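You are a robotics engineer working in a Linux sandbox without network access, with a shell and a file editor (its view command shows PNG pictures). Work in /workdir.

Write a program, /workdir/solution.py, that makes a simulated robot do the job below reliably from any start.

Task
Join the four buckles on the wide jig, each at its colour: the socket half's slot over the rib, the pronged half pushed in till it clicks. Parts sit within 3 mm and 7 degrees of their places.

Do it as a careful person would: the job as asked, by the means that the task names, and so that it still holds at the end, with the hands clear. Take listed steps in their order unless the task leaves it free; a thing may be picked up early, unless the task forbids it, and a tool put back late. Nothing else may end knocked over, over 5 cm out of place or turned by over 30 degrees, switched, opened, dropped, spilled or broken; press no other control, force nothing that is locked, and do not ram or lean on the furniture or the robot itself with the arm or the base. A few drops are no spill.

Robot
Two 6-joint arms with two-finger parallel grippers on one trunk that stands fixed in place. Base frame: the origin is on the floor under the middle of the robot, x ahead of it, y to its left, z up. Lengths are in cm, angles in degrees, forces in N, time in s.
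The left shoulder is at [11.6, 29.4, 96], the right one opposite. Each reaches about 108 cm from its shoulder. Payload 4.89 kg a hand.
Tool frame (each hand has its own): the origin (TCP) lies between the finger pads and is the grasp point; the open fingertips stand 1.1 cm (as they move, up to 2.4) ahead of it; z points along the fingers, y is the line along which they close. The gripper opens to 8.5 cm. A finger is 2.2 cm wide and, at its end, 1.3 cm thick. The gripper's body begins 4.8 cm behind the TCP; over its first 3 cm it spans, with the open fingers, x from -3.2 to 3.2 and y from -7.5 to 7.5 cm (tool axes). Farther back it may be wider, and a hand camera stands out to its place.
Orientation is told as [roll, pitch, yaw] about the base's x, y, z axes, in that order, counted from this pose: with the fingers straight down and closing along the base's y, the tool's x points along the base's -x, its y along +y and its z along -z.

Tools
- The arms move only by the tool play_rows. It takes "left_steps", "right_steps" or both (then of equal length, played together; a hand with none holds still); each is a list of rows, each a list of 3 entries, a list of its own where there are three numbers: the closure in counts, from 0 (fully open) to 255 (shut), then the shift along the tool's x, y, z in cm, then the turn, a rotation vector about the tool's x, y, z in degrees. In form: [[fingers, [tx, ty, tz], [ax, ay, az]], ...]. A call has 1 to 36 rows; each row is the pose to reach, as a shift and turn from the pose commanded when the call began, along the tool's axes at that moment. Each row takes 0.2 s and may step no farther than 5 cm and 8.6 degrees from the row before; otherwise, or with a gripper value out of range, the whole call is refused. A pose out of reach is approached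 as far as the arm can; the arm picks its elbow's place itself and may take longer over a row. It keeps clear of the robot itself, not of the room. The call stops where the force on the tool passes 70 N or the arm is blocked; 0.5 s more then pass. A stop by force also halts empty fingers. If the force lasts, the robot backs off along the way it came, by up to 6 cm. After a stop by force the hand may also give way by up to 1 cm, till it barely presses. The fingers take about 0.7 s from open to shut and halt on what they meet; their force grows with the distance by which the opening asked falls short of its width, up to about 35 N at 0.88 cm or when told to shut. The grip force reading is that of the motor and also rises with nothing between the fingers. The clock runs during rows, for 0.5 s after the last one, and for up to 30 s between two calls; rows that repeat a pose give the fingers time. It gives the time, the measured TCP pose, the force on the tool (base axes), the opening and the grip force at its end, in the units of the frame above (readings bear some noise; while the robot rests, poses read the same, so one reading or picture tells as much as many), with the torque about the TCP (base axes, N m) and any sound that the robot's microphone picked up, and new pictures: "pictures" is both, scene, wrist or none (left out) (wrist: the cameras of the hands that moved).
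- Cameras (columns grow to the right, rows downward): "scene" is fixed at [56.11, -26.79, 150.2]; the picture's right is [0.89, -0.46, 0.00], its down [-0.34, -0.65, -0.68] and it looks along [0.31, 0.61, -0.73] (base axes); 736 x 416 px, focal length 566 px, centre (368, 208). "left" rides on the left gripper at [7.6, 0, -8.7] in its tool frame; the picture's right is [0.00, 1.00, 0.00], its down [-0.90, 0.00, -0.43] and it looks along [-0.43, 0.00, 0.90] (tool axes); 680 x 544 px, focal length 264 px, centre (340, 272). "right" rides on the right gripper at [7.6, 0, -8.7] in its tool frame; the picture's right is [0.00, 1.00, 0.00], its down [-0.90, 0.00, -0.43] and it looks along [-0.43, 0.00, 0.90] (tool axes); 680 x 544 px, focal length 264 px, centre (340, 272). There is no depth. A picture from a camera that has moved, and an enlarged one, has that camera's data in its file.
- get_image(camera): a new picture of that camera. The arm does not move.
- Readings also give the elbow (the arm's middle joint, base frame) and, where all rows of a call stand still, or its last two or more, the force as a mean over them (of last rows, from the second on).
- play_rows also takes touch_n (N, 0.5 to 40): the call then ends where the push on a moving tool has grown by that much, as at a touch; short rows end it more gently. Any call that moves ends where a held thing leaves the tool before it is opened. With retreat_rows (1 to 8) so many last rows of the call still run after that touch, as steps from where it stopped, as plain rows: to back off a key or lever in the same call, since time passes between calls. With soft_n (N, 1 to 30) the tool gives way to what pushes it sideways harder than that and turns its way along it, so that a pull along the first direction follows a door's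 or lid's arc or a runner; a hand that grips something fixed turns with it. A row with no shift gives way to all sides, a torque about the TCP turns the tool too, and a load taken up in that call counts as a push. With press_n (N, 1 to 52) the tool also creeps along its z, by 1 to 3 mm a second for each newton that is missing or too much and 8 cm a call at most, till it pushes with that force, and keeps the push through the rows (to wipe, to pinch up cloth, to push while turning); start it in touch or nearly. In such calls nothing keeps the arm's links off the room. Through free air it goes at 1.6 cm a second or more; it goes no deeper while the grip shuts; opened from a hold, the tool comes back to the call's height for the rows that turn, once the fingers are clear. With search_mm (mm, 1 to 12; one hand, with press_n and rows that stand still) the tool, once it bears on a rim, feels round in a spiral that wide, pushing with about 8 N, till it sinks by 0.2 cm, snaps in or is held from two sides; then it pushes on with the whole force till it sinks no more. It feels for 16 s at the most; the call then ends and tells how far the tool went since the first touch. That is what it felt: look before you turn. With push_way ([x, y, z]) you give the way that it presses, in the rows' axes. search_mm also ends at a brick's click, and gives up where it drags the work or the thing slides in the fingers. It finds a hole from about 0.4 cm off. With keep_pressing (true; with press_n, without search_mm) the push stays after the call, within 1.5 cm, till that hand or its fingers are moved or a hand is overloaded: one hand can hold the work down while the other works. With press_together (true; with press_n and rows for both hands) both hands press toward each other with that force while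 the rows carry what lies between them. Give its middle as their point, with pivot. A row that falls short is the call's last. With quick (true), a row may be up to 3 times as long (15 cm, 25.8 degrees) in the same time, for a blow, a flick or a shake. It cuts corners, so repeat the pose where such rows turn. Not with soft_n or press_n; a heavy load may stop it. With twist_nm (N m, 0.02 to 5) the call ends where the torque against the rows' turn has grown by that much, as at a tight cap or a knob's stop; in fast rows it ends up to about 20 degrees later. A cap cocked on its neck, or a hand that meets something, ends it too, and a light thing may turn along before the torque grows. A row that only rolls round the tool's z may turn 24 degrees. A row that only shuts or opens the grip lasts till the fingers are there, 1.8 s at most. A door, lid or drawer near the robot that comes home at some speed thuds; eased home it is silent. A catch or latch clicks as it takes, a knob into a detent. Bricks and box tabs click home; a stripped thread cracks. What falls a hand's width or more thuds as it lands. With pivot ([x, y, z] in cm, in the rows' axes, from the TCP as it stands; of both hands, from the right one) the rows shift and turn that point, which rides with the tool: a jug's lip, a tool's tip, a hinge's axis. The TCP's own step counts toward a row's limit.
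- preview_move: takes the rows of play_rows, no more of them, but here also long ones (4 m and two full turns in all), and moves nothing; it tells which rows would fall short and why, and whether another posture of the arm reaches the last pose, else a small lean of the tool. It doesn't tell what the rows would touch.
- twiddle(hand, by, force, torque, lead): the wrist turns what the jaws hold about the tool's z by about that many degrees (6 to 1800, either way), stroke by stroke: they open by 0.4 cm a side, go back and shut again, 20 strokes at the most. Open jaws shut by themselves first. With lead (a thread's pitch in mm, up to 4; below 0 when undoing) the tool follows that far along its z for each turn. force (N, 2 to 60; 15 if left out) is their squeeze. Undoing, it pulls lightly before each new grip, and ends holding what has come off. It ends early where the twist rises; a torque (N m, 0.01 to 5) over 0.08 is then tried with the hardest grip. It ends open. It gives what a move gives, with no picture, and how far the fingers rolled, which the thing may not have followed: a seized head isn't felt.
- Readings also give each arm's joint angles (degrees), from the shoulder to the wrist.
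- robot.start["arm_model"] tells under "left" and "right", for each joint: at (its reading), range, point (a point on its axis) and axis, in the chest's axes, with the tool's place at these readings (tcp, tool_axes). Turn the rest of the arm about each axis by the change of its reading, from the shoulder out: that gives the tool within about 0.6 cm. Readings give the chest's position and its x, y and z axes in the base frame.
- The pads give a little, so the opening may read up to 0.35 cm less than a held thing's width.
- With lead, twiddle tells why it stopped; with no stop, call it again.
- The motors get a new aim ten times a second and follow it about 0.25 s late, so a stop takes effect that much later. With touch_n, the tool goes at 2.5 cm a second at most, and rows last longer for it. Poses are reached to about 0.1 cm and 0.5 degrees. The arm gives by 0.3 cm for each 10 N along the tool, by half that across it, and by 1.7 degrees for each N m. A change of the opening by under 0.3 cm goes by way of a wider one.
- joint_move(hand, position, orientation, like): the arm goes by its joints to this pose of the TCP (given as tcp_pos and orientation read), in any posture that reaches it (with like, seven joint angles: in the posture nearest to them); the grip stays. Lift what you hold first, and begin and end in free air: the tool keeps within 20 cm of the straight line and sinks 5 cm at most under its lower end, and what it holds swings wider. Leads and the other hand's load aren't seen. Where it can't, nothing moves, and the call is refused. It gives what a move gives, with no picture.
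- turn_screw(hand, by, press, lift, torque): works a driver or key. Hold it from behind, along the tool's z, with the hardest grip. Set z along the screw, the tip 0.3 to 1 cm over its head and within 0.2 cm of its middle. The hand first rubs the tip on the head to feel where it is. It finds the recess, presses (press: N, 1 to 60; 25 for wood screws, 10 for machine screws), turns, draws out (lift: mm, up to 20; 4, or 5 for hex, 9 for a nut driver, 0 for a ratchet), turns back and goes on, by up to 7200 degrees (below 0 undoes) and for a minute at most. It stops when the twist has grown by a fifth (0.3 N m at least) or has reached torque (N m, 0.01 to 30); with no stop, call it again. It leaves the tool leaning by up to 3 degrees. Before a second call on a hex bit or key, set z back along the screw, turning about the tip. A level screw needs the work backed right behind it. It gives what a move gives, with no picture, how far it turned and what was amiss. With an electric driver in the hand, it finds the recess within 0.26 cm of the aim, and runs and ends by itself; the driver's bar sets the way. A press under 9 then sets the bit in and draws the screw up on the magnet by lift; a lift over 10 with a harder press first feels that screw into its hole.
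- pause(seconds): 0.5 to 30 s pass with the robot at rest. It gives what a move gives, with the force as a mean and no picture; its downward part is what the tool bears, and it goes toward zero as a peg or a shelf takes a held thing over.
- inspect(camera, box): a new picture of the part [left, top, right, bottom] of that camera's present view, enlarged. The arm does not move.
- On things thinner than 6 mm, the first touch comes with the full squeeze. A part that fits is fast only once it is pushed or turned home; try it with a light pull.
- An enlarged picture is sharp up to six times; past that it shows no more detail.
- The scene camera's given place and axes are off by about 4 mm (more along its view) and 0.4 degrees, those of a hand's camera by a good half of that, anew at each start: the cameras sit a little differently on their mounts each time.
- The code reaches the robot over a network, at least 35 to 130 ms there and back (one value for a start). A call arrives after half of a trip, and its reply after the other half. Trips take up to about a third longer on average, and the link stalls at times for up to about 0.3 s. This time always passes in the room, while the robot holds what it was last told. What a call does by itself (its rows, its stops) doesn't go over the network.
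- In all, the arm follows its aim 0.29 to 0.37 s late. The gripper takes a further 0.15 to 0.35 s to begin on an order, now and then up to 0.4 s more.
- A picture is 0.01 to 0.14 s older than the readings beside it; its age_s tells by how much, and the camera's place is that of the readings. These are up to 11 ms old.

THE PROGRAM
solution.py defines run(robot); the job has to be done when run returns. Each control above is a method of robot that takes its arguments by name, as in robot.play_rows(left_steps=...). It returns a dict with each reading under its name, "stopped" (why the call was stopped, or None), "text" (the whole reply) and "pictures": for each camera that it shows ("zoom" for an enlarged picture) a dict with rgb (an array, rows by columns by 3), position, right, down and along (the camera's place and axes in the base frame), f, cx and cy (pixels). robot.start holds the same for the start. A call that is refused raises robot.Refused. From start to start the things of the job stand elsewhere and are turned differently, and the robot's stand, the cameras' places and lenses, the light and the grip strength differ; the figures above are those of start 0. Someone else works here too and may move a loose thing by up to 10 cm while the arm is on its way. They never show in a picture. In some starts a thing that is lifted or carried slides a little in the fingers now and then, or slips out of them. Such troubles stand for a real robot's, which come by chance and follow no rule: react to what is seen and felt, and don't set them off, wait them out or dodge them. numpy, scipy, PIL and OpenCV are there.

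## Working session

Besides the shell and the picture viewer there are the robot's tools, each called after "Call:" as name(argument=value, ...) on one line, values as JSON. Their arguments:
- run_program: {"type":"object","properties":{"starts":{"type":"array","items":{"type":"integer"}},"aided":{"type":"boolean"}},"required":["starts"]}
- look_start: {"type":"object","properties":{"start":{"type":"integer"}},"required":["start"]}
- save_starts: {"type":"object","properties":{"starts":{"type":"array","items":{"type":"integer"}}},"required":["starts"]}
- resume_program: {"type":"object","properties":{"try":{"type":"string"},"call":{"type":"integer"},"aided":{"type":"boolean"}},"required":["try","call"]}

Start 0 reads:
time: 0.0
left_tcp_pos: [46.39, 45.08, 98.59]
left_orientation: [0.0, 0.0, 0.0]
left_ft_force: [-0.2, 0.3, 0.0]
left_moment: [0.0, 0.02, -0.01]
left_opening: 8.53
left_grip_force: 0.2
left_joint angles: [-23.7, -10.9, 0.0, 123.3, 112.4, 90.0, -23.8]
left_elbow: [-1.14, 38.09, 137.74]
right_tcp_pos: [56.04, 0.35, 106.38]
right_orientation: [0.1, 0.0, -0.1]
right_ft_force: [0.2, 0.4, 0.0]
right_moment: [0.01, 0.0, -0.02]
right_opening: 8.52
right_grip_force: 0.0
right_joint angles: [28.5, 21.1, 0.0, 76.3, 97.5, 90.0, 28.5]
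right_elbow: [19.11, -33.9, 135.83]
chest position: [-0.02, 0.0, 96.01]
chest axes: [[1.0, -0.0004, 0.0], [0.0004, 1.0, 0.0], [0.0, 0.0, 1.0]]
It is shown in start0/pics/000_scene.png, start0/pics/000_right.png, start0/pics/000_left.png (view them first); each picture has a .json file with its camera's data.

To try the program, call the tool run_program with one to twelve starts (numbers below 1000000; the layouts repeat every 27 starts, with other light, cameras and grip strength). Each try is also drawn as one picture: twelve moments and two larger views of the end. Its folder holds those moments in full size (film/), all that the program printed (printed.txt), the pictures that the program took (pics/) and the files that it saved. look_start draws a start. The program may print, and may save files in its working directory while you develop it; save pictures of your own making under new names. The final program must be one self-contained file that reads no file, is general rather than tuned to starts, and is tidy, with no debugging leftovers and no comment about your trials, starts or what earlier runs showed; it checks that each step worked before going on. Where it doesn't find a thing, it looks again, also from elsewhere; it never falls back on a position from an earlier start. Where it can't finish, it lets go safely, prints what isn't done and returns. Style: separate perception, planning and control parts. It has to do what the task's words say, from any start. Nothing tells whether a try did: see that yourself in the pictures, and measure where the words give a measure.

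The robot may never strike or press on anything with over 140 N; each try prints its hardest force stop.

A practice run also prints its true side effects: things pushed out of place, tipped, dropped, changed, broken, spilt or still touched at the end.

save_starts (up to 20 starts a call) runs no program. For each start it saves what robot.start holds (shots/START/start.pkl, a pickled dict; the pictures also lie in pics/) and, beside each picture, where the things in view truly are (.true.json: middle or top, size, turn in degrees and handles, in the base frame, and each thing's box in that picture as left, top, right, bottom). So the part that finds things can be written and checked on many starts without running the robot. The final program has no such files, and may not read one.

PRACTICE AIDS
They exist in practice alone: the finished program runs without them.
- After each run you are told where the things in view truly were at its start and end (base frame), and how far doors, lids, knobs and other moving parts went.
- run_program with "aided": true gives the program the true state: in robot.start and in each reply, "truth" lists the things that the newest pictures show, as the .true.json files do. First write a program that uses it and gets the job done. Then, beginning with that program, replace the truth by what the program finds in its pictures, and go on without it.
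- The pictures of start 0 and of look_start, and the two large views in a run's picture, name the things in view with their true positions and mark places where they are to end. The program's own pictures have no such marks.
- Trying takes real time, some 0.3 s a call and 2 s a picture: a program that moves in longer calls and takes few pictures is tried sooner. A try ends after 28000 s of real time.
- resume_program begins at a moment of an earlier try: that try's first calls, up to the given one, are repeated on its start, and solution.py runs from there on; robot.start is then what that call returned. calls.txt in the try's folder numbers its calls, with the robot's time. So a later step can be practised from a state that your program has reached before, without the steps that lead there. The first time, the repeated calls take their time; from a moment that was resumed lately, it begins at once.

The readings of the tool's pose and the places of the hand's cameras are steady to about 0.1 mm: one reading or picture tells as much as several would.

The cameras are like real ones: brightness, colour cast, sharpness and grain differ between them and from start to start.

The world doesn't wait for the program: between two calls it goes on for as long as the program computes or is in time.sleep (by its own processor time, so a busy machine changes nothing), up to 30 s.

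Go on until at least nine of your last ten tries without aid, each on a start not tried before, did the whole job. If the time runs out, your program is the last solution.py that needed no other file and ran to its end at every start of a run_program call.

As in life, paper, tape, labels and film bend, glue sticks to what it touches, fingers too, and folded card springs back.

```bash
cd /workdir; ls -laR . | head -50; cat start0/pics/*.json; nproc; free -g; python3 -c "import cv2, numpy, scipy; print(cv2.__version__, numpy.__version__, scipy.__version__)"
```

```text
.:
total 16
drwxr-xr-x  4 agent agent 4096 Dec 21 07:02 .
drwxr-xr-x 22 root  root  4096 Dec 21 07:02 ..
drwxr-xr-x  2 agent agent 4096 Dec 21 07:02 pics
drwxr-xr-x  3 agent agent 4096 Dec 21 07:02 start0

./pics:
total 8
drwxr-xr-x 2 agent agent 4096 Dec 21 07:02 .
drwxr-xr-x 4 agent agent 4096 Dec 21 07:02 ..

./start0:
total 12
drwxr-xr-x 3 agent agent 4096 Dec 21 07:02 .
drwxr-xr-x 4 agent agent 4096 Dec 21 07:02 ..
drwxr-xr-x 2 agent agent 4096 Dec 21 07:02 pics

./start0/pics:
total 1276
drwxr-xr-x 2 agent agent   4096 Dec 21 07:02 .
drwxr-xr-x 3 agent agent   4096 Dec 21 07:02 ..
-rw-r--r-- 1 agent agent    193 Jan  1  1970 000_left.json
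-rw-r--r-- 1 agent agent 406683 Jan  1  1970 000_left.png
-rw-r--r-- 1 agent agent    193 Jan  1  1970 000_right.json
-rw-r--r-- 1 agent agent 469919 Jan  1  1970 000_right.png
-rw-r--r-- 1 agent agent    196 Jan  1  1970 000_scene.json
-rw-r--r-- 1 agent agent 404128 Jan  1  1970 000_scene.png
{"position": [38.76, 45.08, 107.21], "right": [0.0013, 1.0, -0.0011], "down": [0.9024, -0.0007, 0.431], "along": [0.431, -0.0015, -0.9024], "f": 263.7, "cx": 340.0, "cy": 272.0, "age_s": 0.033}{"position": [48.45, 0.45, 115.08], "right": [0.0023, 1.0, 0.0008], "down": [0.9024, -0.0023, 0.4308], "along": [0.4308, -0.0002, -0.9024], "f": 263.7, "cx": 340.0, "cy": 272.0, "age_s": 0.045}{"position": [56.11, -26.79, 150.2], "right": [0.8881, -0.4597, 0.0], "down": [-0.3358, -0.6486, -0.6831], "along": [0.3141, 0.6066, -0.7303], "f": 565.8, "cx": 368.0, "cy": 208.0, "age_s": 0.045}2
               total        used        free      shared  buff/cache   available
Mem:               3           0           3           0           0           3
Swap:              0           0           0
4.12.0 2.3.5 1.16.1
```

View /workdir/start0/pics/000_scene.png

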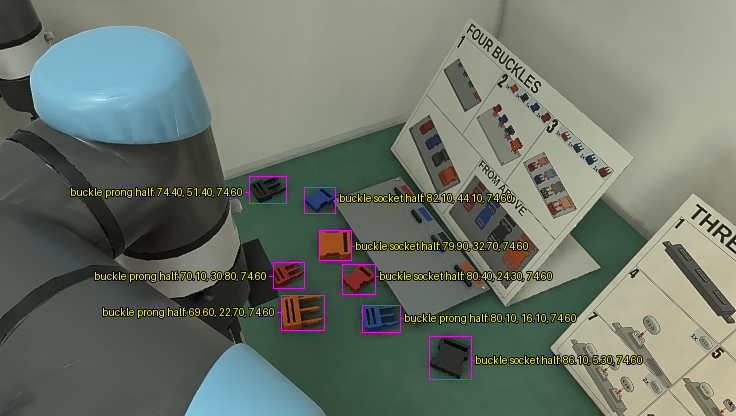

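View /workdir/start0/pics/000_right.png

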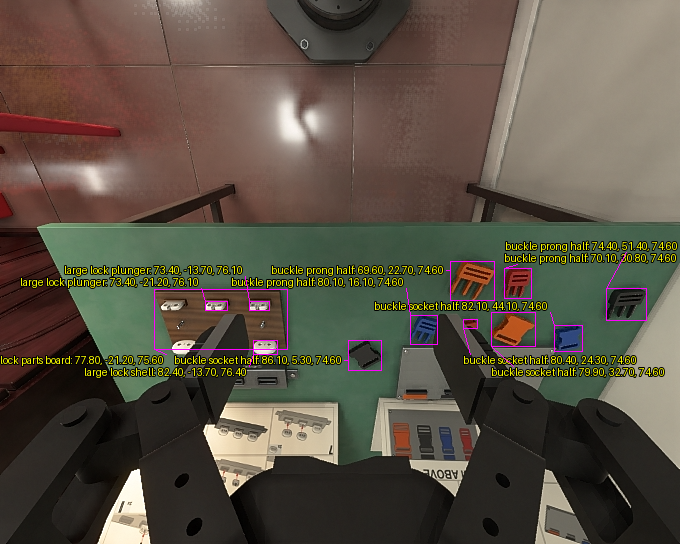

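View /workdir/start0/pics/000_left.png

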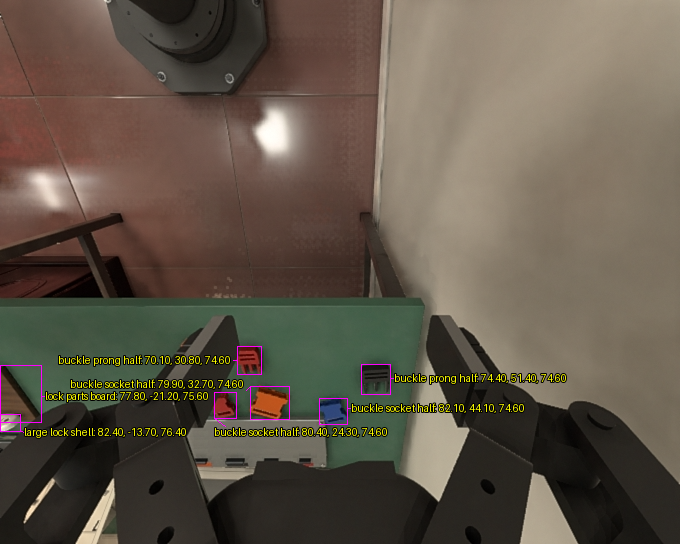

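Call:
save_starts(starts=[0,1,2,3,4,5,6,7,8,9,10,11,12,13,14,15,16,17,18,19])

```text
shots/0: start.pkl, pics/000_scene.true.json, pics/000_right.true.json, pics/000_left.true.json
shots/1: start.pkl, pics/000_scene.true.json, pics/000_right.true.json, pics/000_left.true.json
shots/2: start.pkl, pics/000_scene.true.json, pics/000_right.true.json, pics/000_left.true.json
shots/3: start.pkl, pics/000_scene.true.json, pics/000_right.true.json, pics/000_left.true.json
shots/4: start.pkl, pics/000_scene.true.json, pics/000_right.true.json, pics/000_left.true.json
shots/5: start.pkl, pics/000_scene.true.json, pics/000_right.true.json, pics/000_left.true.json
shots/6: start.pkl, pics/000_scene.true.json, pics/000_right.true.json, pics/000_left.true.json
shots/7: start.pkl, pics/000_scene.true.json, pics/000_right.true.json, pics/000_left.true.json
shots/8: start.pkl, pics/000_scene.true.json, pics/000_right.true.json, pics/000_left.true.json
shots/9: start.pkl, pics/000_scene.true.json, pics/000_right.true.json, pics/000_left.true.json
shots/10: start.pkl, pics/000_scene.true.json, pics/000_right.true.json, pics/000_left.true.json
shots/11: start.pkl, pics/000_scene.true.json, pics/000_right.true.json, pics/000_left.true.json
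shots/12: start.pkl, pics/000_scene.true.json, pics/000_right.true.json, pics/000_left.true.json
shots/13: start.pkl, pics/000_scene.true.json, pics/000_right.true.json, pics/000_left.true.json
shots/14: start.pkl, pics/000_scene.true.json, pics/000_right.true.json, pics/000_left.true.json
shots/15: start.pkl, pics/000_scene.true.json, pics/000_right.true.json, pics/000_left.true.json
shots/16: start.pkl, pics/000_scene.true.json, pics/000_right.true.json, pics/000_left.true.json
shots/17: start.pkl, pics/000_scene.true.json, pics/000_right.true.json, pics/000_left.true.json
shots/18: start.pkl, pics/000_scene.true.json, pics/000_right.true.json, pics/000_left.true.json
shots/19: start.pkl, pics/000_scene.true.json, pics/000_right.true.json, pics/000_left.true.json
```

Call:
look_start(start=1)

```text
time: 0.0
left_tcp_pos: [64.6, 2.87, 98.48]
left_orientation: [0.0, 0.0, 0.0]
left_ft_force: [-0.5, -1.0, -0.2]
left_moment: [0.03, 0.0, -0.04]
left_opening: 8.51
left_grip_force: 0.0
left_joint angles: [22.8, 30.1, 0.0, 74.8, 104.9, 90.0, 22.8]
left_elbow: [25.47, 33.08, 132.89]
right_tcp_pos: [53.91, -54.06, 106.12]
right_orientation: [0.0, 0.0, 0.0]
right_ft_force: [0.5, -0.4, -0.4]
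right_moment: [-0.01, 0.02, -0.04]
right_opening: 8.51
right_grip_force: 0.0
right_joint angles: [-29.9, -1.1, 0.0, 103.1, 102.0, 90.0, -29.9]
right_elbow: [5.6, -41.05, 138.52]
chest position: [0.0, 0.01, 96.01]
chest axes: [[1.0, 0.0, 0.0], [0.0, 1.0, 0.0], [0.0, 0.0, 1.0]]
pictures: runs/002_start1/pics/000_scene.png, runs/002_start1/pics/000_right.png, runs/002_start1/pics/000_left.png
```

Call:
save_starts(starts=[20,21,22,23,24,25,26])

```text
shots/20: start.pkl, pics/000_scene.true.json, pics/000_right.true.json, pics/000_left.true.json
shots/21: start.pkl, pics/000_scene.true.json, pics/000_right.true.json, pics/000_left.true.json
shots/22: start.pkl, pics/000_scene.true.json, pics/000_right.true.json, pics/000_left.true.json
shots/23: start.pkl, pics/000_scene.true.json, pics/000_right.true.json, pics/000_left.true.json
shots/24: start.pkl, pics/000_scene.true.json, pics/000_right.true.json, pics/000_left.true.json
shots/25: start.pkl, pics/000_scene.true.json, pics/000_right.true.json, pics/000_left.true.json
shots/26: start.pkl, pics/000_scene.true.json, pics/000_right.true.json, pics/000_left.true.json
```

```bash
cd /workdir; ls shots/0 shots/0/pics; cat shots/0/pics/000_scene.true.json; echo; cat shots/0/pics/000_right.true.json; python3 -c "
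import pickle
s=pickle.load(open('shots/0/start.pkl','rb'))
for k,v in s.items():
    if k!='pictures': print(k,repr(v))
print({k:{a:(b if a!='rgb' else b.shape) for a,b in v.items()} for k,v in s['pictures'].items()})
"
```

```text
shots/0:
pics
start.pkl

shots/0/pics:
000_left.json
000_left.png
000_left.true.json
000_right.json
000_right.png
000_right.true.json
000_scene.json
000_scene.png
000_scene.true.json
{"time_s": 0.0, "things": [{"name": "buckle socket half", "centre": [80.4, 24.3, 74.6], "size": [3.4, 1.2, 4.4], "yaw": -75.0, "tilt": 90, "foot_top_z": [74.0, 75.2], "box": [342, 264, 375, 294]}, {"name": "buckle socket half", "centre": [82.1, 44.1, 74.6], "size": [3.9, 1.2, 4.7], "yaw": -74.0, "tilt": 90, "foot_top_z": [74.0, 75.2], "box": [304, 187, 335, 213]}, {"name": "buckle socket half", "centre": [86.1, 5.3, 74.6], "size": [4.7, 1.2, 5.1], "yaw": -53.0, "tilt": 90, "foot_top_z": [74.0, 75.2], "box": [429, 336, 471, 379]}, {"name": "buckle socket half", "centre": [79.9, 32.7, 74.6], "size": [5.4, 1.2, 5.4], "yaw": -113.0, "tilt": 90, "foot_top_z": [74.0, 75.2], "box": [319, 230, 351, 260]}, {"name": "buckle prong half", "centre": [70.1, 30.8, 74.6], "size": [3.4, 1.2, 5.3], "yaw": -87.0, "tilt": 90, "foot_top_z": [74.0, 75.2], "box": [273, 262, 304, 288]}, {"name": "buckle prong half", "centre": [80.1, 16.1, 74.6], "size": [3.9, 1.2, 5.6], "yaw": -108.0, "tilt": 90, "foot_top_z": [74.0, 75.2], "box": [362, 305, 400, 332]}, {"name": "buckle prong half", "centre": [74.4, 51.4, 74.6], "size": [4.7, 1.2, 6.0], "yaw": -85.0, "tilt": 90, "foot_top_z": [74.0, 75.2], "box": [249, 176, 286, 203]}, {"name": "buckle prong half", "centre": [69.6, 22.7, 74.6], "size": [5.4, 1.2, 6.3], "yaw": -106.0, "tilt": 90, "foot_top_z": [74.0, 75.2], "box": [281, 295, 324, 330]},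 {"name": "large lock plunger", "centre": [73.4, -13.7, 76.1], "size": [3.1, 0.6, 2.4], "yaw": -90.0, "tilt": 0, "foot_top_z": [74.9, 77.3]}, {"name": "large lock plunger", "centre": [73.4, -21.2, 76.1], "size": [3.1, 0.6, 2.4], "yaw": -90.0, "tilt": 0, "foot_top_z": [74.9, 77.3]}, {"name": "large lock shell", "centre": [82.4, -13.7, 76.4], "size": [4.2, 1.3, 2.8], "yaw": -90.0, "tilt": 0, "foot_top_z": [75.0, 77.8]}, {"name": "lock parts board", "centre": [77.8, -21.2, 75.6], "size": [22.0, 12.8, 3.2], "yaw": -90.0, "tilt": 0, "foot_top_z": [74.0, 77.1]}]}
{"time_s": 0.0, "things": [{"name": "buckle socket half", "centre": [80.4, 24.3, 74.6], "size": [3.4, 1.2, 4.4], "yaw": -75.0, "tilt": 90, "foot_top_z": [74.0, 75.2], "box": [463, 319, 477, 328]}, {"name": "buckle socket half", "centre": [82.1, 44.1, 74.6], "size": [3.9, 1.2, 4.7], "yaw": -74.0, "tilt": 90, "foot_top_z": [74.0, 75.2], "box": [554, 325, 582, 351]}, {"name": "buckle socket half", "centre": [86.1, 5.3, 74.6], "size": [4.7, 1.2, 5.1], "yaw": -53.0, "tilt": 90, "foot_top_z": [74.0, 75.2], "box": [348, 340, 381, 370]}, {"name": "buckle socket half", "centre": [79.9, 32.7, 74.6], "size": [5.4, 1.2, 5.4], "yaw": -113.0, "tilt": 90, "foot_top_z": [74.0, 75.2], "box": [491, 312, 535, 346]}, {"name": "buckle prong half", "centre": [70.1, 30.8, 74.6], "size": [3.4, 1.2, 5.3], "yaw": -87.0, "tilt": 90, "foot_top_z": [74.0, 75.2], "box": [504, 268, 531, 298]}, {"name": "buckle prong half", "centre": [80.1, 16.1, 74.6], "size": [3.9, 1.2, 5.6], "yaw": -108.0, "tilt": 90, "foot_top_z": [74.0, 75.2], "box": [410, 315, 437, 344]}, {"name": "buckle prong half", "centre": [74.4, 51.4, 74.6], "size": [4.7, 1.2, 6.0], "yaw": -85.0, "tilt": 90, "foot_top_z": [74.0, 75.2], "box": [606, 288, 646, 320]}, {"name": "buckle prong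 half", "centre": [69.6, 22.7, 74.6], "size": [5.4, 1.2, 6.3], "yaw": -106.0, "tilt": 90, "foot_top_z": [74.0, 75.2], "box": [450, 261, 494, 300]}, {"name": "large lock plunger", "centre": [73.4, -13.7, 76.1], "size": [3.1, 0.6, 2.4], "yaw": -90.0, "tilt": 0, "foot_top_z": [74.9, 77.3], "box": [249, 301, 269, 310]}, {"name": "large lock plunger", "centre": [73.4, -21.2, 76.1], "size": [3.1, 0.6, 2.4], "yaw": -90.0, "tilt": 0, "foot_top_z": [74.9, 77.3], "box": [205, 301, 227, 310]}, {"name": "large lock shell", "centre": [82.4, -13.7, 76.4], "size": [4.2, 1.3, 2.8], "yaw": -90.0, "tilt": 0, "foot_top_z": [75.0, 77.8], "box": [253, 340, 277, 354]}, {"name": "lock parts board", "centre": [77.8, -21.2, 75.6], "size": [22.0, 12.8, 3.2], "yaw": -90.0, "tilt": 0, "foot_top_z": [74.0, 77.1], "box": [154, 289, 287, 349]}]}stopped None
text 'time: 0.0\nleft_tcp_pos: [46.39, 45.08, 98.59]\nleft_orientation: [0.0, 0.0, 0.0]\nleft_ft_force: [-0.2, 0.3, 0.0]\nleft_moment: [0.0, 0.02, -0.01]\nleft_opening: 8.53\nleft_grip_force: 0.2\nleft_joint angles: [-23.7, -10.9, 0.0, 123.3, 112.4, 90.0, -23.8]\nleft_elbow: [-1.14, 38.09, 137.74]\nright_tcp_pos: [56.04, 0.35, 106.38]\nright_orientation: [0.1, 0.0, -0.1]\nright_ft_force: [0.2, 0.4, 0.0]\nright_moment: [0.01, 0.0, -0.02]\nright_opening: 8.52\nright_grip_force: 0.0\nright_joint angles: [28.5, 21.1, 0.0, 76.3, 97.5, 90.0, 28.5]\nright_elbow: [19.11, -33.9, 135.83]\nchest position: [-0.02, 0.0, 96.01]\nchest axes: [[1.0, -0.0004, 0.0], [0.0004, 1.0, 0.0], [0.0, 0.0, 1.0]]'
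time 0.0
left_tcp_pos [46.39, 45.08, 98.59]
left_orientation [0.0, 0.0, 0.0]
left_ft_force [-0.2, 0.3, 0.0]
left_moment [0.0, 0.02, -0.01]
left_opening 8.53
left_grip_force 0.2
left_joint angles [-23.7, -10.9, 0.0, 123.3, 112.4, 90.0, -23.8]
left_elbow [-1.14, 38.09, 137.74]
right_tcp_pos [56.04, 0.35, 106.38]
right_orientation [0.1, 0.0, -0.1]
right_ft_force [0.2, 0.4, 0.0]
right_moment [0.01, 0.0, -0.02]
right_opening 8.52
right_grip_force 0.0
right_joint angles [28.5, 21.1, 0.0, 76.3, 97.5, 90.0, 28.5]
right_elbow [19.11, -33.9, 135.83]
chest position [-0.02, 0.0, 96.01]
chest axes [[1.0, -0.0004, 0.0], [0.0004, 1.0, 0.0], [0.0, 0.0, 1.0]]
arm_model {'left': {'at': [-23.74, -10.94, 0.0, 123.32, 112.4, 89.96, -23.75], 'range': [[-170.0, 170.0], [-95.0, 112.0], [0.0, 0.0], [2.0, 164.0], [-66.0, 273.0], [-170.0, 170.0], [-175.0, 175.0]], 'point': [[6.0, 42.0, 0.0], [11.56, 29.37, 0.0], [11.56, 29.37, 0.0], [-1.1, 38.11, 41.73], [32.08, 52.71, 26.8], [37.19, 41.08, 26.8], [46.35, 45.1, 16.8]], 'axis': [[0.0, 0.0, -1.0], [-0.4026, 0.9154, 0.0], [0.0, 0.0, 0.0], [-0.4026, 0.9154, 0.0], [0.4026, -0.9154, 0.0], [0.9154, 0.4026, 0.0002], [-0.0005, 0.0005, 1.0]], 'slides': [False, False, False, False, False, False, False], 'tcp': [46.36, 45.1, 2.6], 'tool_axes': [[-1.0, 0.0002, -0.0005], [0.0002, 1.0, -0.0005], [0.0005, -0.0005, -1.0]]}, 'right': {'at': [28.46, 21.09, 0.0, 76.33, 97.46, 89.95, 28.5], 'range': [[-170.0, 170.0], [-95.0, 112.0], [0.0, 0.0], [2.0, 164.0], [-66.0, 273.0], [-170.0, 170.0], [-175.0, 175.0]], 'point': [[6.0, -42.0, 0.0], [-0.58, -29.87, 0.0], [-0.58, -29.87, 0.0], [19.11, -34.1, 39.65], [53.28, -15.57, 34.59], [47.23, -4.41, 34.59], [56.03, 0.37, 24.6]], 'axis': [[0.0, 0.0, 1.0], [-0.4766, 0.8791, 0.0], [0.0, 0.0, 0.0], [-0.4766, 0.8791, 0.0], [0.4766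, -0.8791, 0.0], [-0.8791, -0.4766, -0.0007], [0.0003, 0.001, -1.0]], 'slides': [False, False, False, False, False, False, False], 'tcp': [56.03, 0.38, 10.39], 'tool_axes': [[-1.0, 0.0007, -0.0003], [0.0007, 1.0, 0.001], [0.0003, 0.001, -1.0]]}}
{'scene': {'position': array([ 56.11, -26.79, 150.2 ]), 'right': array([ 0.8881, -0.4597,  0.    ]), 'down': array([-0.3358, -0.6486, -0.6831]), 'along': array([ 0.3141,  0.6066, -0.7303]), 'f': 565.8, 'cx': 368.0, 'cy': 208.0, 'age_s': 0.045, 'rgb': (416, 736, 3)}, 'right': {'position': array([ 48.45,   0.45, 115.08]), 'right': array([2.3e-03, 1.0e+00, 8.0e-04]), 'down': array([ 0.9024, -0.0023,  0.4308]), 'along': array([ 4.308e-01, -2.000e-04, -9.024e-01]), 'f': 263.7, 'cx': 340.0, 'cy': 272.0, 'age_s': 0.045, 'rgb': (544, 680, 3)}, 'left': {'position': array([ 38.76,  45.08, 107.21]), 'right': array([ 0.0013,  1.    , -0.0011]), 'down': array([ 9.024e-01, -7.000e-04,  4.310e-01]), 'along': array([ 0.431 , -0.0015, -0.9024]), 'f': 263.7, 'cx': 340.0, 'cy': 272.0, 'age_s': 0.033, 'rgb': (544, 680, 3)}}
```

```bash
cd /workdir; mkdir -p dev; cat > dev/mont.py <<'E'
import sys, cv2, numpy as np
def mont(files,out,cols,scale=1.0):
    ims=[cv2.imread(f) if isinstance(f,str) else f for f in files]
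    ims=[cv2.resize(i,None,fx=scale,fy=scale,interpolation=cv2.INTER_AREA if scale<1 else cv2.INTER_CUBIC) for i in ims]
    h=max(i.shape[0] for i in ims); w=max(i.shape[1] for i in ims)
    rows=(len(ims)+cols-1)//cols
    M=np.zeros((rows*h,cols*w,3),np.uint8)
    for k,i in enumerate(ims):
        r,c=divmod(k,cols); M[r*h:r*h+i.shape[0],c*w:c*w+i.shape[1]]=i
    cv2.imwrite(out,M)
if __name__=='__main__':
    mont(sys.argv[4:],sys.argv[1],int(sys.argv[2]),float(sys.argv[3]))
E
python3 dev/mont.py dev/m1.png 3 0.85 $(for i in 0 1 2 3 4 5 6 7 8 9 10 11; do echo shots/$i/pics/000_scene.png; done)
python3 - <<'E'
import pickle,json
for i in range(27):
    s=pickle.load(open(f'shots/{i}/start.pkl','rb'))
    T={}
    for c in ['scene','left','right']:
        for t in json.load(open(f'shots/{i}/pics/000_{c}.true.json'))['things']:
            T[(t['name'],tuple(t['centre']))]=t
    print(i,'L',s['left_tcp_pos'],'R',s['right_tcp_pos'],'cam',s['pictures']['scene']['position'], s['chest position'], round(s['pictures']['left']['f']), sorted(set(k[0] for k in T if 'buckle' not in k[0] and 'lock' not in k[0])))
    print('    ',' '.join(f"{t['name'][7]}{t['size'][0]}({t['centre'][0]:.0f},{t['centre'][1]:.0f},{t['centre'][2]:.1f};{t['yaw']:.0f})" for k,t in T.items() if 'buckle' in k[0]))
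E
```

```text
0 L [46.39, 45.08, 98.59] R [56.04, 0.35, 106.38] cam [ 56.11 -26.79 150.2 ] [-0.02, 0.0, 96.01] 264 []
     s3.4(80,24,74.6;-75) s3.9(82,44,74.6;-74) s4.7(86,5,74.6;-53) s5.4(80,33,74.6;-113) p3.4(70,31,74.6;-87) p3.9(80,16,74.6;-108) p4.7(74,51,74.6;-85) p5.4(70,23,74.6;-106)
1 L [64.6, 2.87, 98.48] R [53.91, -54.06, 106.12] cam [ 64.01 -22.75 179.84] [0.0, 0.01, 96.01] 264 []
     s3.4(78,-34,74.6;-121) s3.9(102,-20,74.6;-151) s4.7(73,-48,74.6;-164) s5.4(87,-27,74.6;-136) p3.4(79,-22,74.6;-161) p3.9(62,-34,74.6;-170) p4.7(90,-8,74.6;-155) p5.4(68,-25,74.6;-135)
2 L [56.0, 2.35, 105.82] R [55.11, -57.89, 105.59] cam [ 16.68 -31.77 157.59] [0.0, -0.01, 96.01] 264 []
     s3.4(77,-33,74.6;-129) s3.9(97,-25,74.6;-121) s4.7(72,-57,74.6;-103) s5.4(83,-28,74.6;-135) p3.4(79,-22,74.6;-128) p3.9(60,-36,74.6;-174) p4.7(92,-14,74.6;-106) p5.4(70,-28,74.6;-167)
3 L [47.97, 44.66, 100.22] R [55.94, -2.98, 108.08] cam [ 30.38 -73.2  151.37] [-0.02, -0.0, 96.0] 264 []
     s3.4(78,22,74.6;-90) s3.9(78,48,74.6;-57) s4.7(91,4,74.6;-99) s5.4(80,34,74.6;-83) p3.4(71,33,74.6;-96) p3.9(77,9,74.6;-119) p4.7(67,41,74.6;-80) p5.4(66,24,74.6;-95)
4 L [55.86, 4.5, 102.45] R [52.43, -44.47, 107.51] cam [ 15.85 -69.58 132.77] [0.0, -0.0, 96.01] 264 []
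     s3.4(80,-31,74.6;-119) s3.9(92,-19,74.6;-142) s4.7(70,-46,74.6;-156) s5.4(83,-24,74.6;-132) p3.4(77,-20,74.6;-140) p3.9(61,-35,74.6;-167) p4.7(98,-10,74.6;-165) p5.4(71,-27,74.6;-114)
5 L [56.02, 2.28, 108.17] R [57.37, -51.95, 100.04] cam [ 63.53 -24.9  178.48] [-0.01, -0.0, 95.99] 264 []
     s3.4(75,-32,74.6;-109) s3.9(93,-14,74.6;-132) s4.7(68,-44,74.6;-164) s5.4(85,-23,74.6;-123) p3.4(76,-17,74.6;-150) p3.9(62,-38,74.6;-127) p4.7(82,-12,74.6;-119) p5.4(72,-23,74.6;-135)
6 L [56.05, 0.57, 108.1] R [54.11, -45.69, 102.2] cam [-11.54 -82.27 153.69] [0.01, -0.0, 96.0] 264 []
     s3.4(76,-28,74.6;-158) s3.9(92,-20,74.6;-114) s4.7(74,-51,74.6;-120) s5.4(86,-24,74.6;-123) p3.4(78,-18,74.6;-107) p3.9(64,-43,74.6;-128) p4.7(94,-10,74.6;-150) p5.4(69,-24,74.6;-134)
7 L [56.04, 0.68, 102.07] R [58.68, -49.34, 107.84] cam [ 67.75   1.15 169.46] [-0.01, -0.0, 96.0] 264 []
     s3.4(82,-33,74.6;-142) s3.9(102,-17,74.6;-108) s4.7(71,-43,74.6;-171) s5.4(84,-25,74.6;-131) p3.4(82,-15,74.6;-146) p3.9(61,-41,74.6;-131) p4.7(88,-10,74.6;-115) p5.4(72,-22,74.6;-144)
8 L [43.37, 35.51, 101.41] R [55.15, -10.11, 105.73] cam [ 51.16  18.15 173.97] [0.01, -0.0, 96.0] 264 []
     s3.4(77,19,74.6;-49) s3.9(84,49,74.6;-78) s4.7(88,6,74.6;-94) s5.4(80,32,74.6;-82) p3.4(67,30,74.6;-84) p3.9(68,13,74.6;-117) p4.7(67,39,74.6;-53) p5.4(69,22,74.6;-79)
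9 L [55.59, 7.14, 106.78] R [53.82, -43.41, 98.04] cam [ 21.   -40.17 165.15] [-0.01, -0.02, 96.0] 264 []
     s3.4(80,-27,74.6;-146) s3.9(100,-11,74.6;-118) s4.7(75,-43,74.6;-130) s5.4(86,-22,74.6;-139) p3.4(92,-17,74.6;-139) p3.9(63,-31,74.6;-132) p4.7(90,-7,74.6;-134) p5.4(73,-22,74.6;-142)
10 L [55.92, 3.62, 102.29] R [50.82, -38.14, 106.11] cam [ 78.94  -6.4  174.01] [0.0, -0.02, 95.99] 264 []
     s3.4(86,-29,74.6;-107) s3.9(96,-10,74.6;-134) s4.7(74,-34,74.6;-157) s5.4(90,-21,74.6;-111) p3.4(84,-14,74.6;-129) p3.9(64,-36,74.6;-137) p4.7(88,-7,74.6;-146) p5.4(74,-21,74.6;-152)
11 L [55.63, 6.83, 105.93] R [51.59, -47.07, 107.98] cam [ 58.1   -5.88 174.73] [-0.0, 0.01, 95.99] 264 []
     s3.4(77,-36,74.6;-143) s3.9(100,-17,74.6;-139) s4.7(74,-49,74.6;-168) s5.4(87,-24,74.6;-130) p3.4(76,-20,74.6;-163) p3.9(65,-42,74.6;-168) p4.7(88,-9,74.6;-166) p5.4(72,-26,74.6;-145)
12 L [64.22, 7.74, 100.54] R [49.89, -40.14, 99.2] cam [ 48.94 -24.48 171.44] [0.03, 0.0, 96.0] 264 []
     s3.4(77,-33,74.6;-142) s3.9(92,-21,74.6;-134) s4.7(72,-38,74.6;-103) s5.4(86,-26,74.6;-138) p3.4(88,-14,74.6;-108) p3.9(62,-42,74.6;-148) p4.7(97,-12,74.6;-119) p5.4(73,-23,74.6;-146)
13 L [53.24, 39.61, 101.09] R [56.04, -0.5, 106.42] cam [ 52.88 -38.3  140.55] [0.01, 0.0, 96.0] 264 []
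     s3.4(80,23,74.6;-68) s3.9(86,45,74.6;-84) s4.7(77,9,74.6;-66) s5.4(81,30,74.6;-96) p3.4(80,39,74.6;-102) p3.9(68,10,74.6;-105) p4.7(68,40,74.6;-109) p5.4(70,21,74.6;-95)
14 L [55.76, -5.66, 101.9] R [41.61, -47.79, 107.94] cam [-24.9  -73.38 153.77] [-0.0, 0.02, 96.01] 264 []
     s3.4(71,-40,74.6;-111) s3.9(83,-27,74.6;-122) s4.7(65,-49,74.6;-133) s5.4(78,-35,74.6;-134) p3.4(71,-27,74.6;-107) p3.9(57,-41,74.6;-124) p4.7(91,-22,74.6;-121) p5.4(65,-32,74.6;-142)
15 L [55.89, -4.25, 106.24] R [47.86, -56.22, 103.5] cam [ 61.99 -18.19 172.72] [-0.02, 0.0, 96.01] 264 []
     s3.4(67,-45,74.6;-143) s3.9(84,-23,74.6;-119) s4.7(60,-50,74.6;-97) s5.4(78,-36,74.6;-133) p3.4(74,-23,74.6;-112) p3.9(55,-38,74.6;-140) p4.7(93,-20,74.6;-124) p5.4(65,-32,74.6;-158)
16 L [64.52, 4.42, 98.43] R [55.55, -46.19, 103.29] cam [ -9.23 -85.56 155.95] [0.01, 0.01, 96.01] 264 []
     s3.4(75,-34,74.6;-131) s3.9(101,-24,74.6;-129) s4.7(74,-52,74.6;-113) s5.4(84,-27,74.6;-121) p3.4(79,-17,74.6;-131) p3.9(65,-35,74.6;-156) p4.7(88,-10,74.6;-125) p5.4(70,-24,74.6;-129)
17 L [55.73, 5.94, 103.59] R [49.5, -35.49, 105.48] cam [ 61.84 -22.66 176.16] [0.0, 0.01, 96.01] 264 []
     s3.4(78,-31,74.6;-123) s3.9(106,-22,74.6;-109) s4.7(75,-39,74.6;-159) s5.4(86,-29,74.6;-144) p3.4(82,-13,74.6;-107) p3.9(61,-42,74.6;-112) p4.7(93,-10,74.6;-118) p5.4(73,-23,74.6;-124)
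18 L [59.01, 9.75, 103.42] R [60.58, -45.3, 108.87] cam [  5.2  -91.52 163.07] [-0.02, -0.0, 95.98] 264 []
     s3.4(79,-32,74.6;-124) s3.9(106,-20,74.6;-125) s4.7(69,-41,74.6;-131) s5.4(84,-24,74.6;-115) p3.4(92,-20,74.6;-132) p3.9(62,-34,74.6;-122) p4.7(82,-12,74.6;-121) p5.4(69,-25,74.6;-120)
19 L [43.24, 35.7, 108.59] R [56.01, -2.41, 100.32] cam [ 30.1   -5.03 160.41] [-0.0, -0.0, 96.0] 264 []
     s3.4(77,22,74.6;-96) s3.9(80,48,74.6;-72) s4.7(81,7,74.6;-123) s5.4(77,34,74.6;-83) p3.4(69,32,74.6;-81) p3.9(80,16,74.6;-111) p4.7(68,40,74.6;-62) p5.4(68,25,74.6;-103)
20 L [65.87, 4.73, 98.17] R [48.96, -53.6, 108.95] cam [ 18.04 -39.99 160.12] [0.0, 0.01, 96.01] 264 []
     s3.4(75,-39,74.6;-164) s3.9(90,-17,74.6;-161) s4.7(73,-51,74.6;-154) s5.4(85,-25,74.6;-105) p3.4(83,-11,74.6;-157) p3.9(65,-33,74.6;-154) p4.7(98,-11,74.6;-146) p5.4(72,-26,74.6;-136)
21 L [56.04, 1.64, 100.89] R [53.09, -57.45, 104.25] cam [  4.34 -73.28 133.04] [-0.0, -0.01, 96.01] 264 []
     s3.4(72,-38,74.6;-127) s3.9(95,-30,74.6;-126) s4.7(68,-46,74.6;-110) s5.4(76,-34,74.6;-133) p3.4(87,-28,74.6;-124) p3.9(53,-44,74.6;-120) p4.7(78,-18,74.6;-146) p5.4(65,-31,74.6;-123)
22 L [62.35, 1.82, 99.43] R [49.21, -55.34, 106.2] cam [-16.37 -87.6  152.99] [-0.0, -0.02, 95.99] 264 ['leaflet']
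     s3.4(75,-36,74.6;-124) s3.9(86,-15,74.6;-154) s4.7(70,-47,74.6;-126) s5.4(83,-25,74.6;-151) p3.4(73,-18,74.6;-140) p3.9(62,-38,74.6;-172) p4.7(98,-16,74.6;-141) p5.4(71,-26,74.6;-139)
23 L [55.35, 8.83, 100.44] R [41.46, -43.01, 102.99] cam [-13.52 -69.6  224.15] [0.0, -0.01, 96.01] 264 []
     s3.4(78,-32,74.6;-118) s3.9(95,-16,74.6;-153) s4.7(71,-38,74.6;-140) s5.4(88,-26,74.6;-157) p3.4(79,-22,74.6;-107) p3.9(62,-43,74.6;-153) p4.7(89,-8,74.6;-123) p5.4(71,-25,74.6;-132)
24 L [55.44, 8.27, 101.5] R [49.39, -39.99, 106.61] cam [ 66.47 -21.55 177.99] [-0.02, -0.01, 95.98] 264 []
     s3.4(79,-34,74.6;-153) s3.9(103,-21,74.6;-132) s4.7(71,-38,74.6;-134) s5.4(87,-24,74.6;-132) p3.4(88,-16,74.6;-127) p3.9(65,-42,74.6;-104) p4.7(92,-8,74.6;-114) p5.4(74,-24,74.6;-141)
25 L [56.05, -0.58, 98.46] R [37.76, -49.73, 102.26] cam [ 11.04 -28.75 158.51] [-0.0, -0.01, 96.0] 264 []
     s3.4(68,-38,74.6;-131) s3.9(96,-29,74.6;-100) s4.7(69,-57,74.6;-119) s5.4(76,-31,74.6;-119) p3.4(70,-26,74.6;-169) p3.9(62,-48,74.6;-136) p4.7(93,-20,74.6;-143) p5.4(62,-32,74.6;-147)
26 L [55.42, 8.36, 107.75] R [60.79, -47.94, 105.73] cam [ 72.62  -8.55 176.02] [-0.02, 0.01, 95.99] 264 []
     s3.4(73,-36,74.6;-112) s3.9(97,-15,74.6;-127) s4.7(74,-49,74.6;-126) s5.4(84,-27,74.6;-116) p3.4(90,-21,74.6;-128) p3.9(61,-41,74.6;-177) p4.7(90,-8,74.6;-151) p5.4(72,-26,74.6;-129)
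```

View /workdir/dev/m1.png

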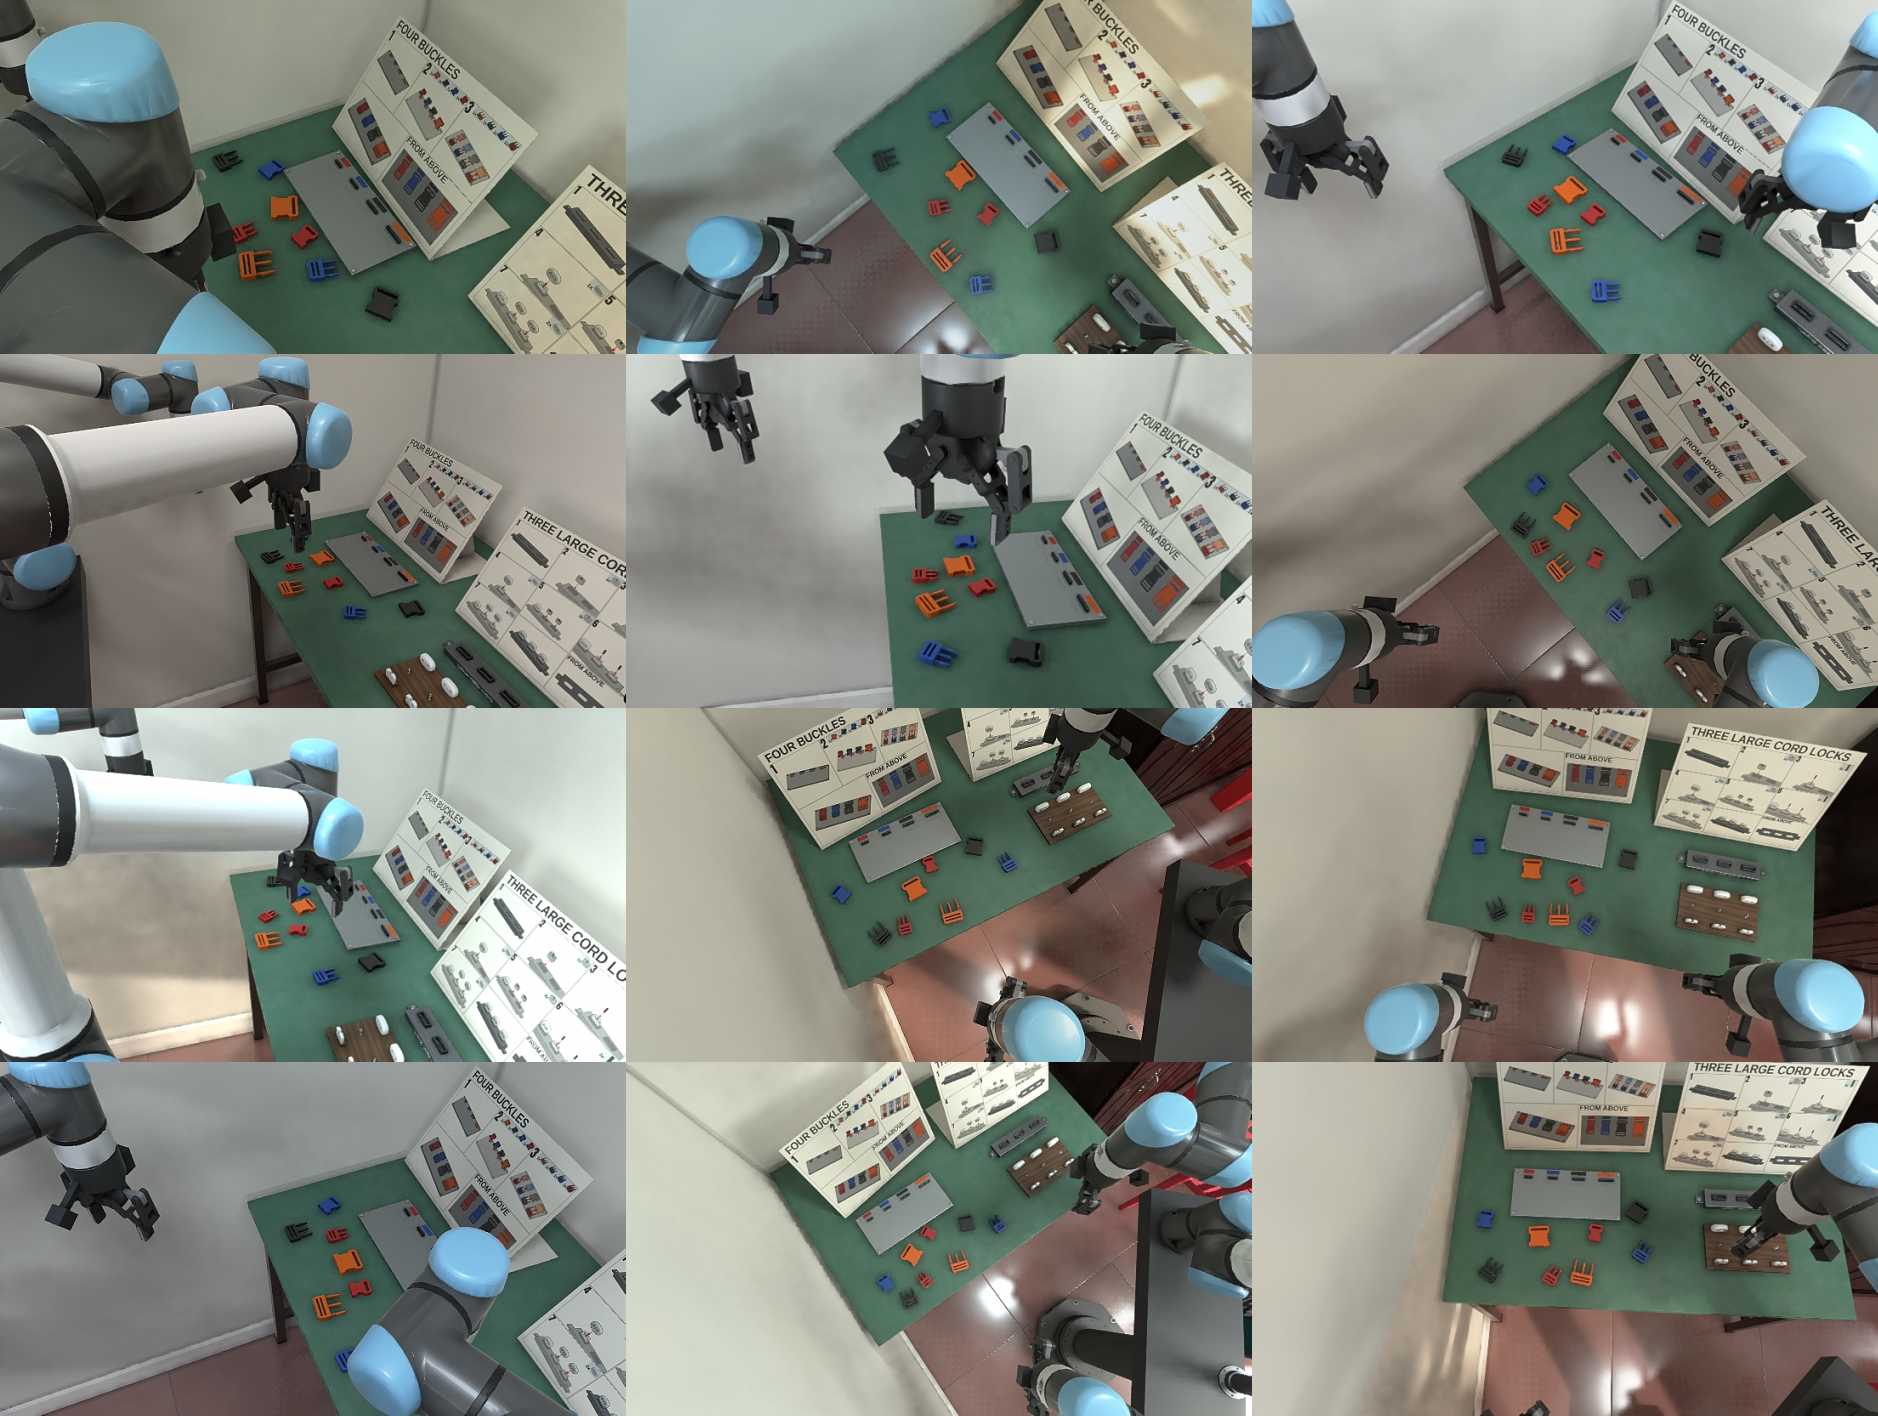

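```bash
cd /workdir; cat > dev/base.py <<'E'
import numpy as np, cv2, pickle, json, time
from scipy.spatial.transform import Rotation as Rot
R0=np.diag([-1.,1.,-1.])
def rot(o): return Rot.from_euler('xyz',o,degrees=True).as_matrix()@R0
def euler(R): return Rot.from_matrix(R@R0.T).as_euler('xyz',degrees=True)
class Arm:
    def __init__(s,robot,hand):
        s.r=robot; s.h=hand; s.last=robot.start
        s.p=np.array(robot.start[hand+'_tcp_pos']); s.R=rot(robot.start[hand+'_orientation']); s.g=0
    def rows(s,way,step=4.0,turn=7.0):
        out=[]; p,R=s.p,s.R
        for (q,Q,g) in way:
            rv=Rot.from_matrix(R.T@Q).as_rotvec()
            n=max(1,int(np.ceil(max(np.linalg.norm(q-p)/step,np.degrees(np.linalg.norm(rv))/turn))))
            for k in range(1,n+1):
                pk=p+(q-p)*k/n; Rk=R@Rot.from_rotvec(rv*k/n).as_matrix()
                out.append([int(g),list(map(float,s.R.T@(pk-s.p))),list(map(float,Rot.from_matrix(s.R.T@Rk).as_rotvec(degrees=True)))])
            p,R=q,Q
        return out
    def go(s,p=None,R=None,g=None,step=4.0,turn=7.0,hold=0,**kw):
        p=s.p if p is None else np.array(p,float); R=s.R if R is None else R; g=s.g if g is None else g
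        rows=s.rows([(p,R,g)]+[(p,R,g)]*hold,step,turn)
        kw.setdefault('pictures','none')
        r=s.r.play_rows(**{s.h+'_steps':rows},**kw)
        s.last=r; s.g=g
        if r['stopped'] or 'press_n' in kw or 'soft_n' in kw:
            s.p=np.array(r[s.h+'_tcp_pos']); s.R=rot(r[s.h+'_orientation'])
        else: s.p,s.R=p,R
        return r
    def show(s,tag=''):
        r=s.last;h=s.h
        print(tag,'t',r['time'],'pos',r[h+'_tcp_pos'],'cmd',np.round(s.p,2),'ori',r[h+'_orientation'],'F',r[h+'_ft_force'],'M',r[h+'_moment'],'op',r[h+'_opening'],'gf',r[h+'_grip_force'],'stop',r['stopped'],{k:v for k,v in r.items() if 'sound' in k})
SAVED={}
def keep(name,pic,**kw):
    SAVED[name]=dict(pic,**kw)
    pickle.dump(SAVED,open('saved.pkl','wb'))
    cv2.imwrite(name+'.png',pic['rgb'][...,::-1])
E
cat > dev/e1.py <<'E'
def run(robot):
    print(robot.start.keys())
    print(robot.start.get('truth'))
    r=robot.inspect(camera='scene',box=[260,0,470,130]); print(r['text']); keep('card',r['pictures']['zoom'])
    a=Arm(robot,'left')
    r=a.go([70,30,100],pictures='wrist'); print(r['text']); print(r.keys()); keep('a',r['pictures']['left'])
    print(r.get('truth'))
    r=a.go([85,28,88],pictures='wrist'); a.show(); keep('b',r['pictures']['left'])
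    print(r.get('truth'))
    r=a.go([85,28,84],R=rot([0,15,0]),pictures='wrist'); a.show(); keep('c',r['pictures']['left'])
    r=a.go([85,28,92],R=rot([0,-15,0]),pictures='wrist'); a.show(); keep('d',r['pictures']['left'])
    r=a.go([79,32,82],R=rot([0,0,0]),pictures='wrist'); a.show(); keep('e',r['pictures']['left'])
    r=robot.inspect(camera='left',box=[250,180,430,324]); print(r['text']); keep('e_z',r['pictures']['zoom'])
    r=a.go([68,22,82],R=rot([0,0,0]),pictures='wrist'); a.show(); keep('f',r['pictures']['left'])
    r=robot.inspect(camera='left',box=[250,180,430,324]); keep('f_z',r['pictures']['zoom'])
    print({k:(v if k!='rgb' else v.shape) for k,v in r['pictures']['zoom'].items()})
E
cat dev/base.py dev/e1.py > solution.py
```

```text
(no output)
```

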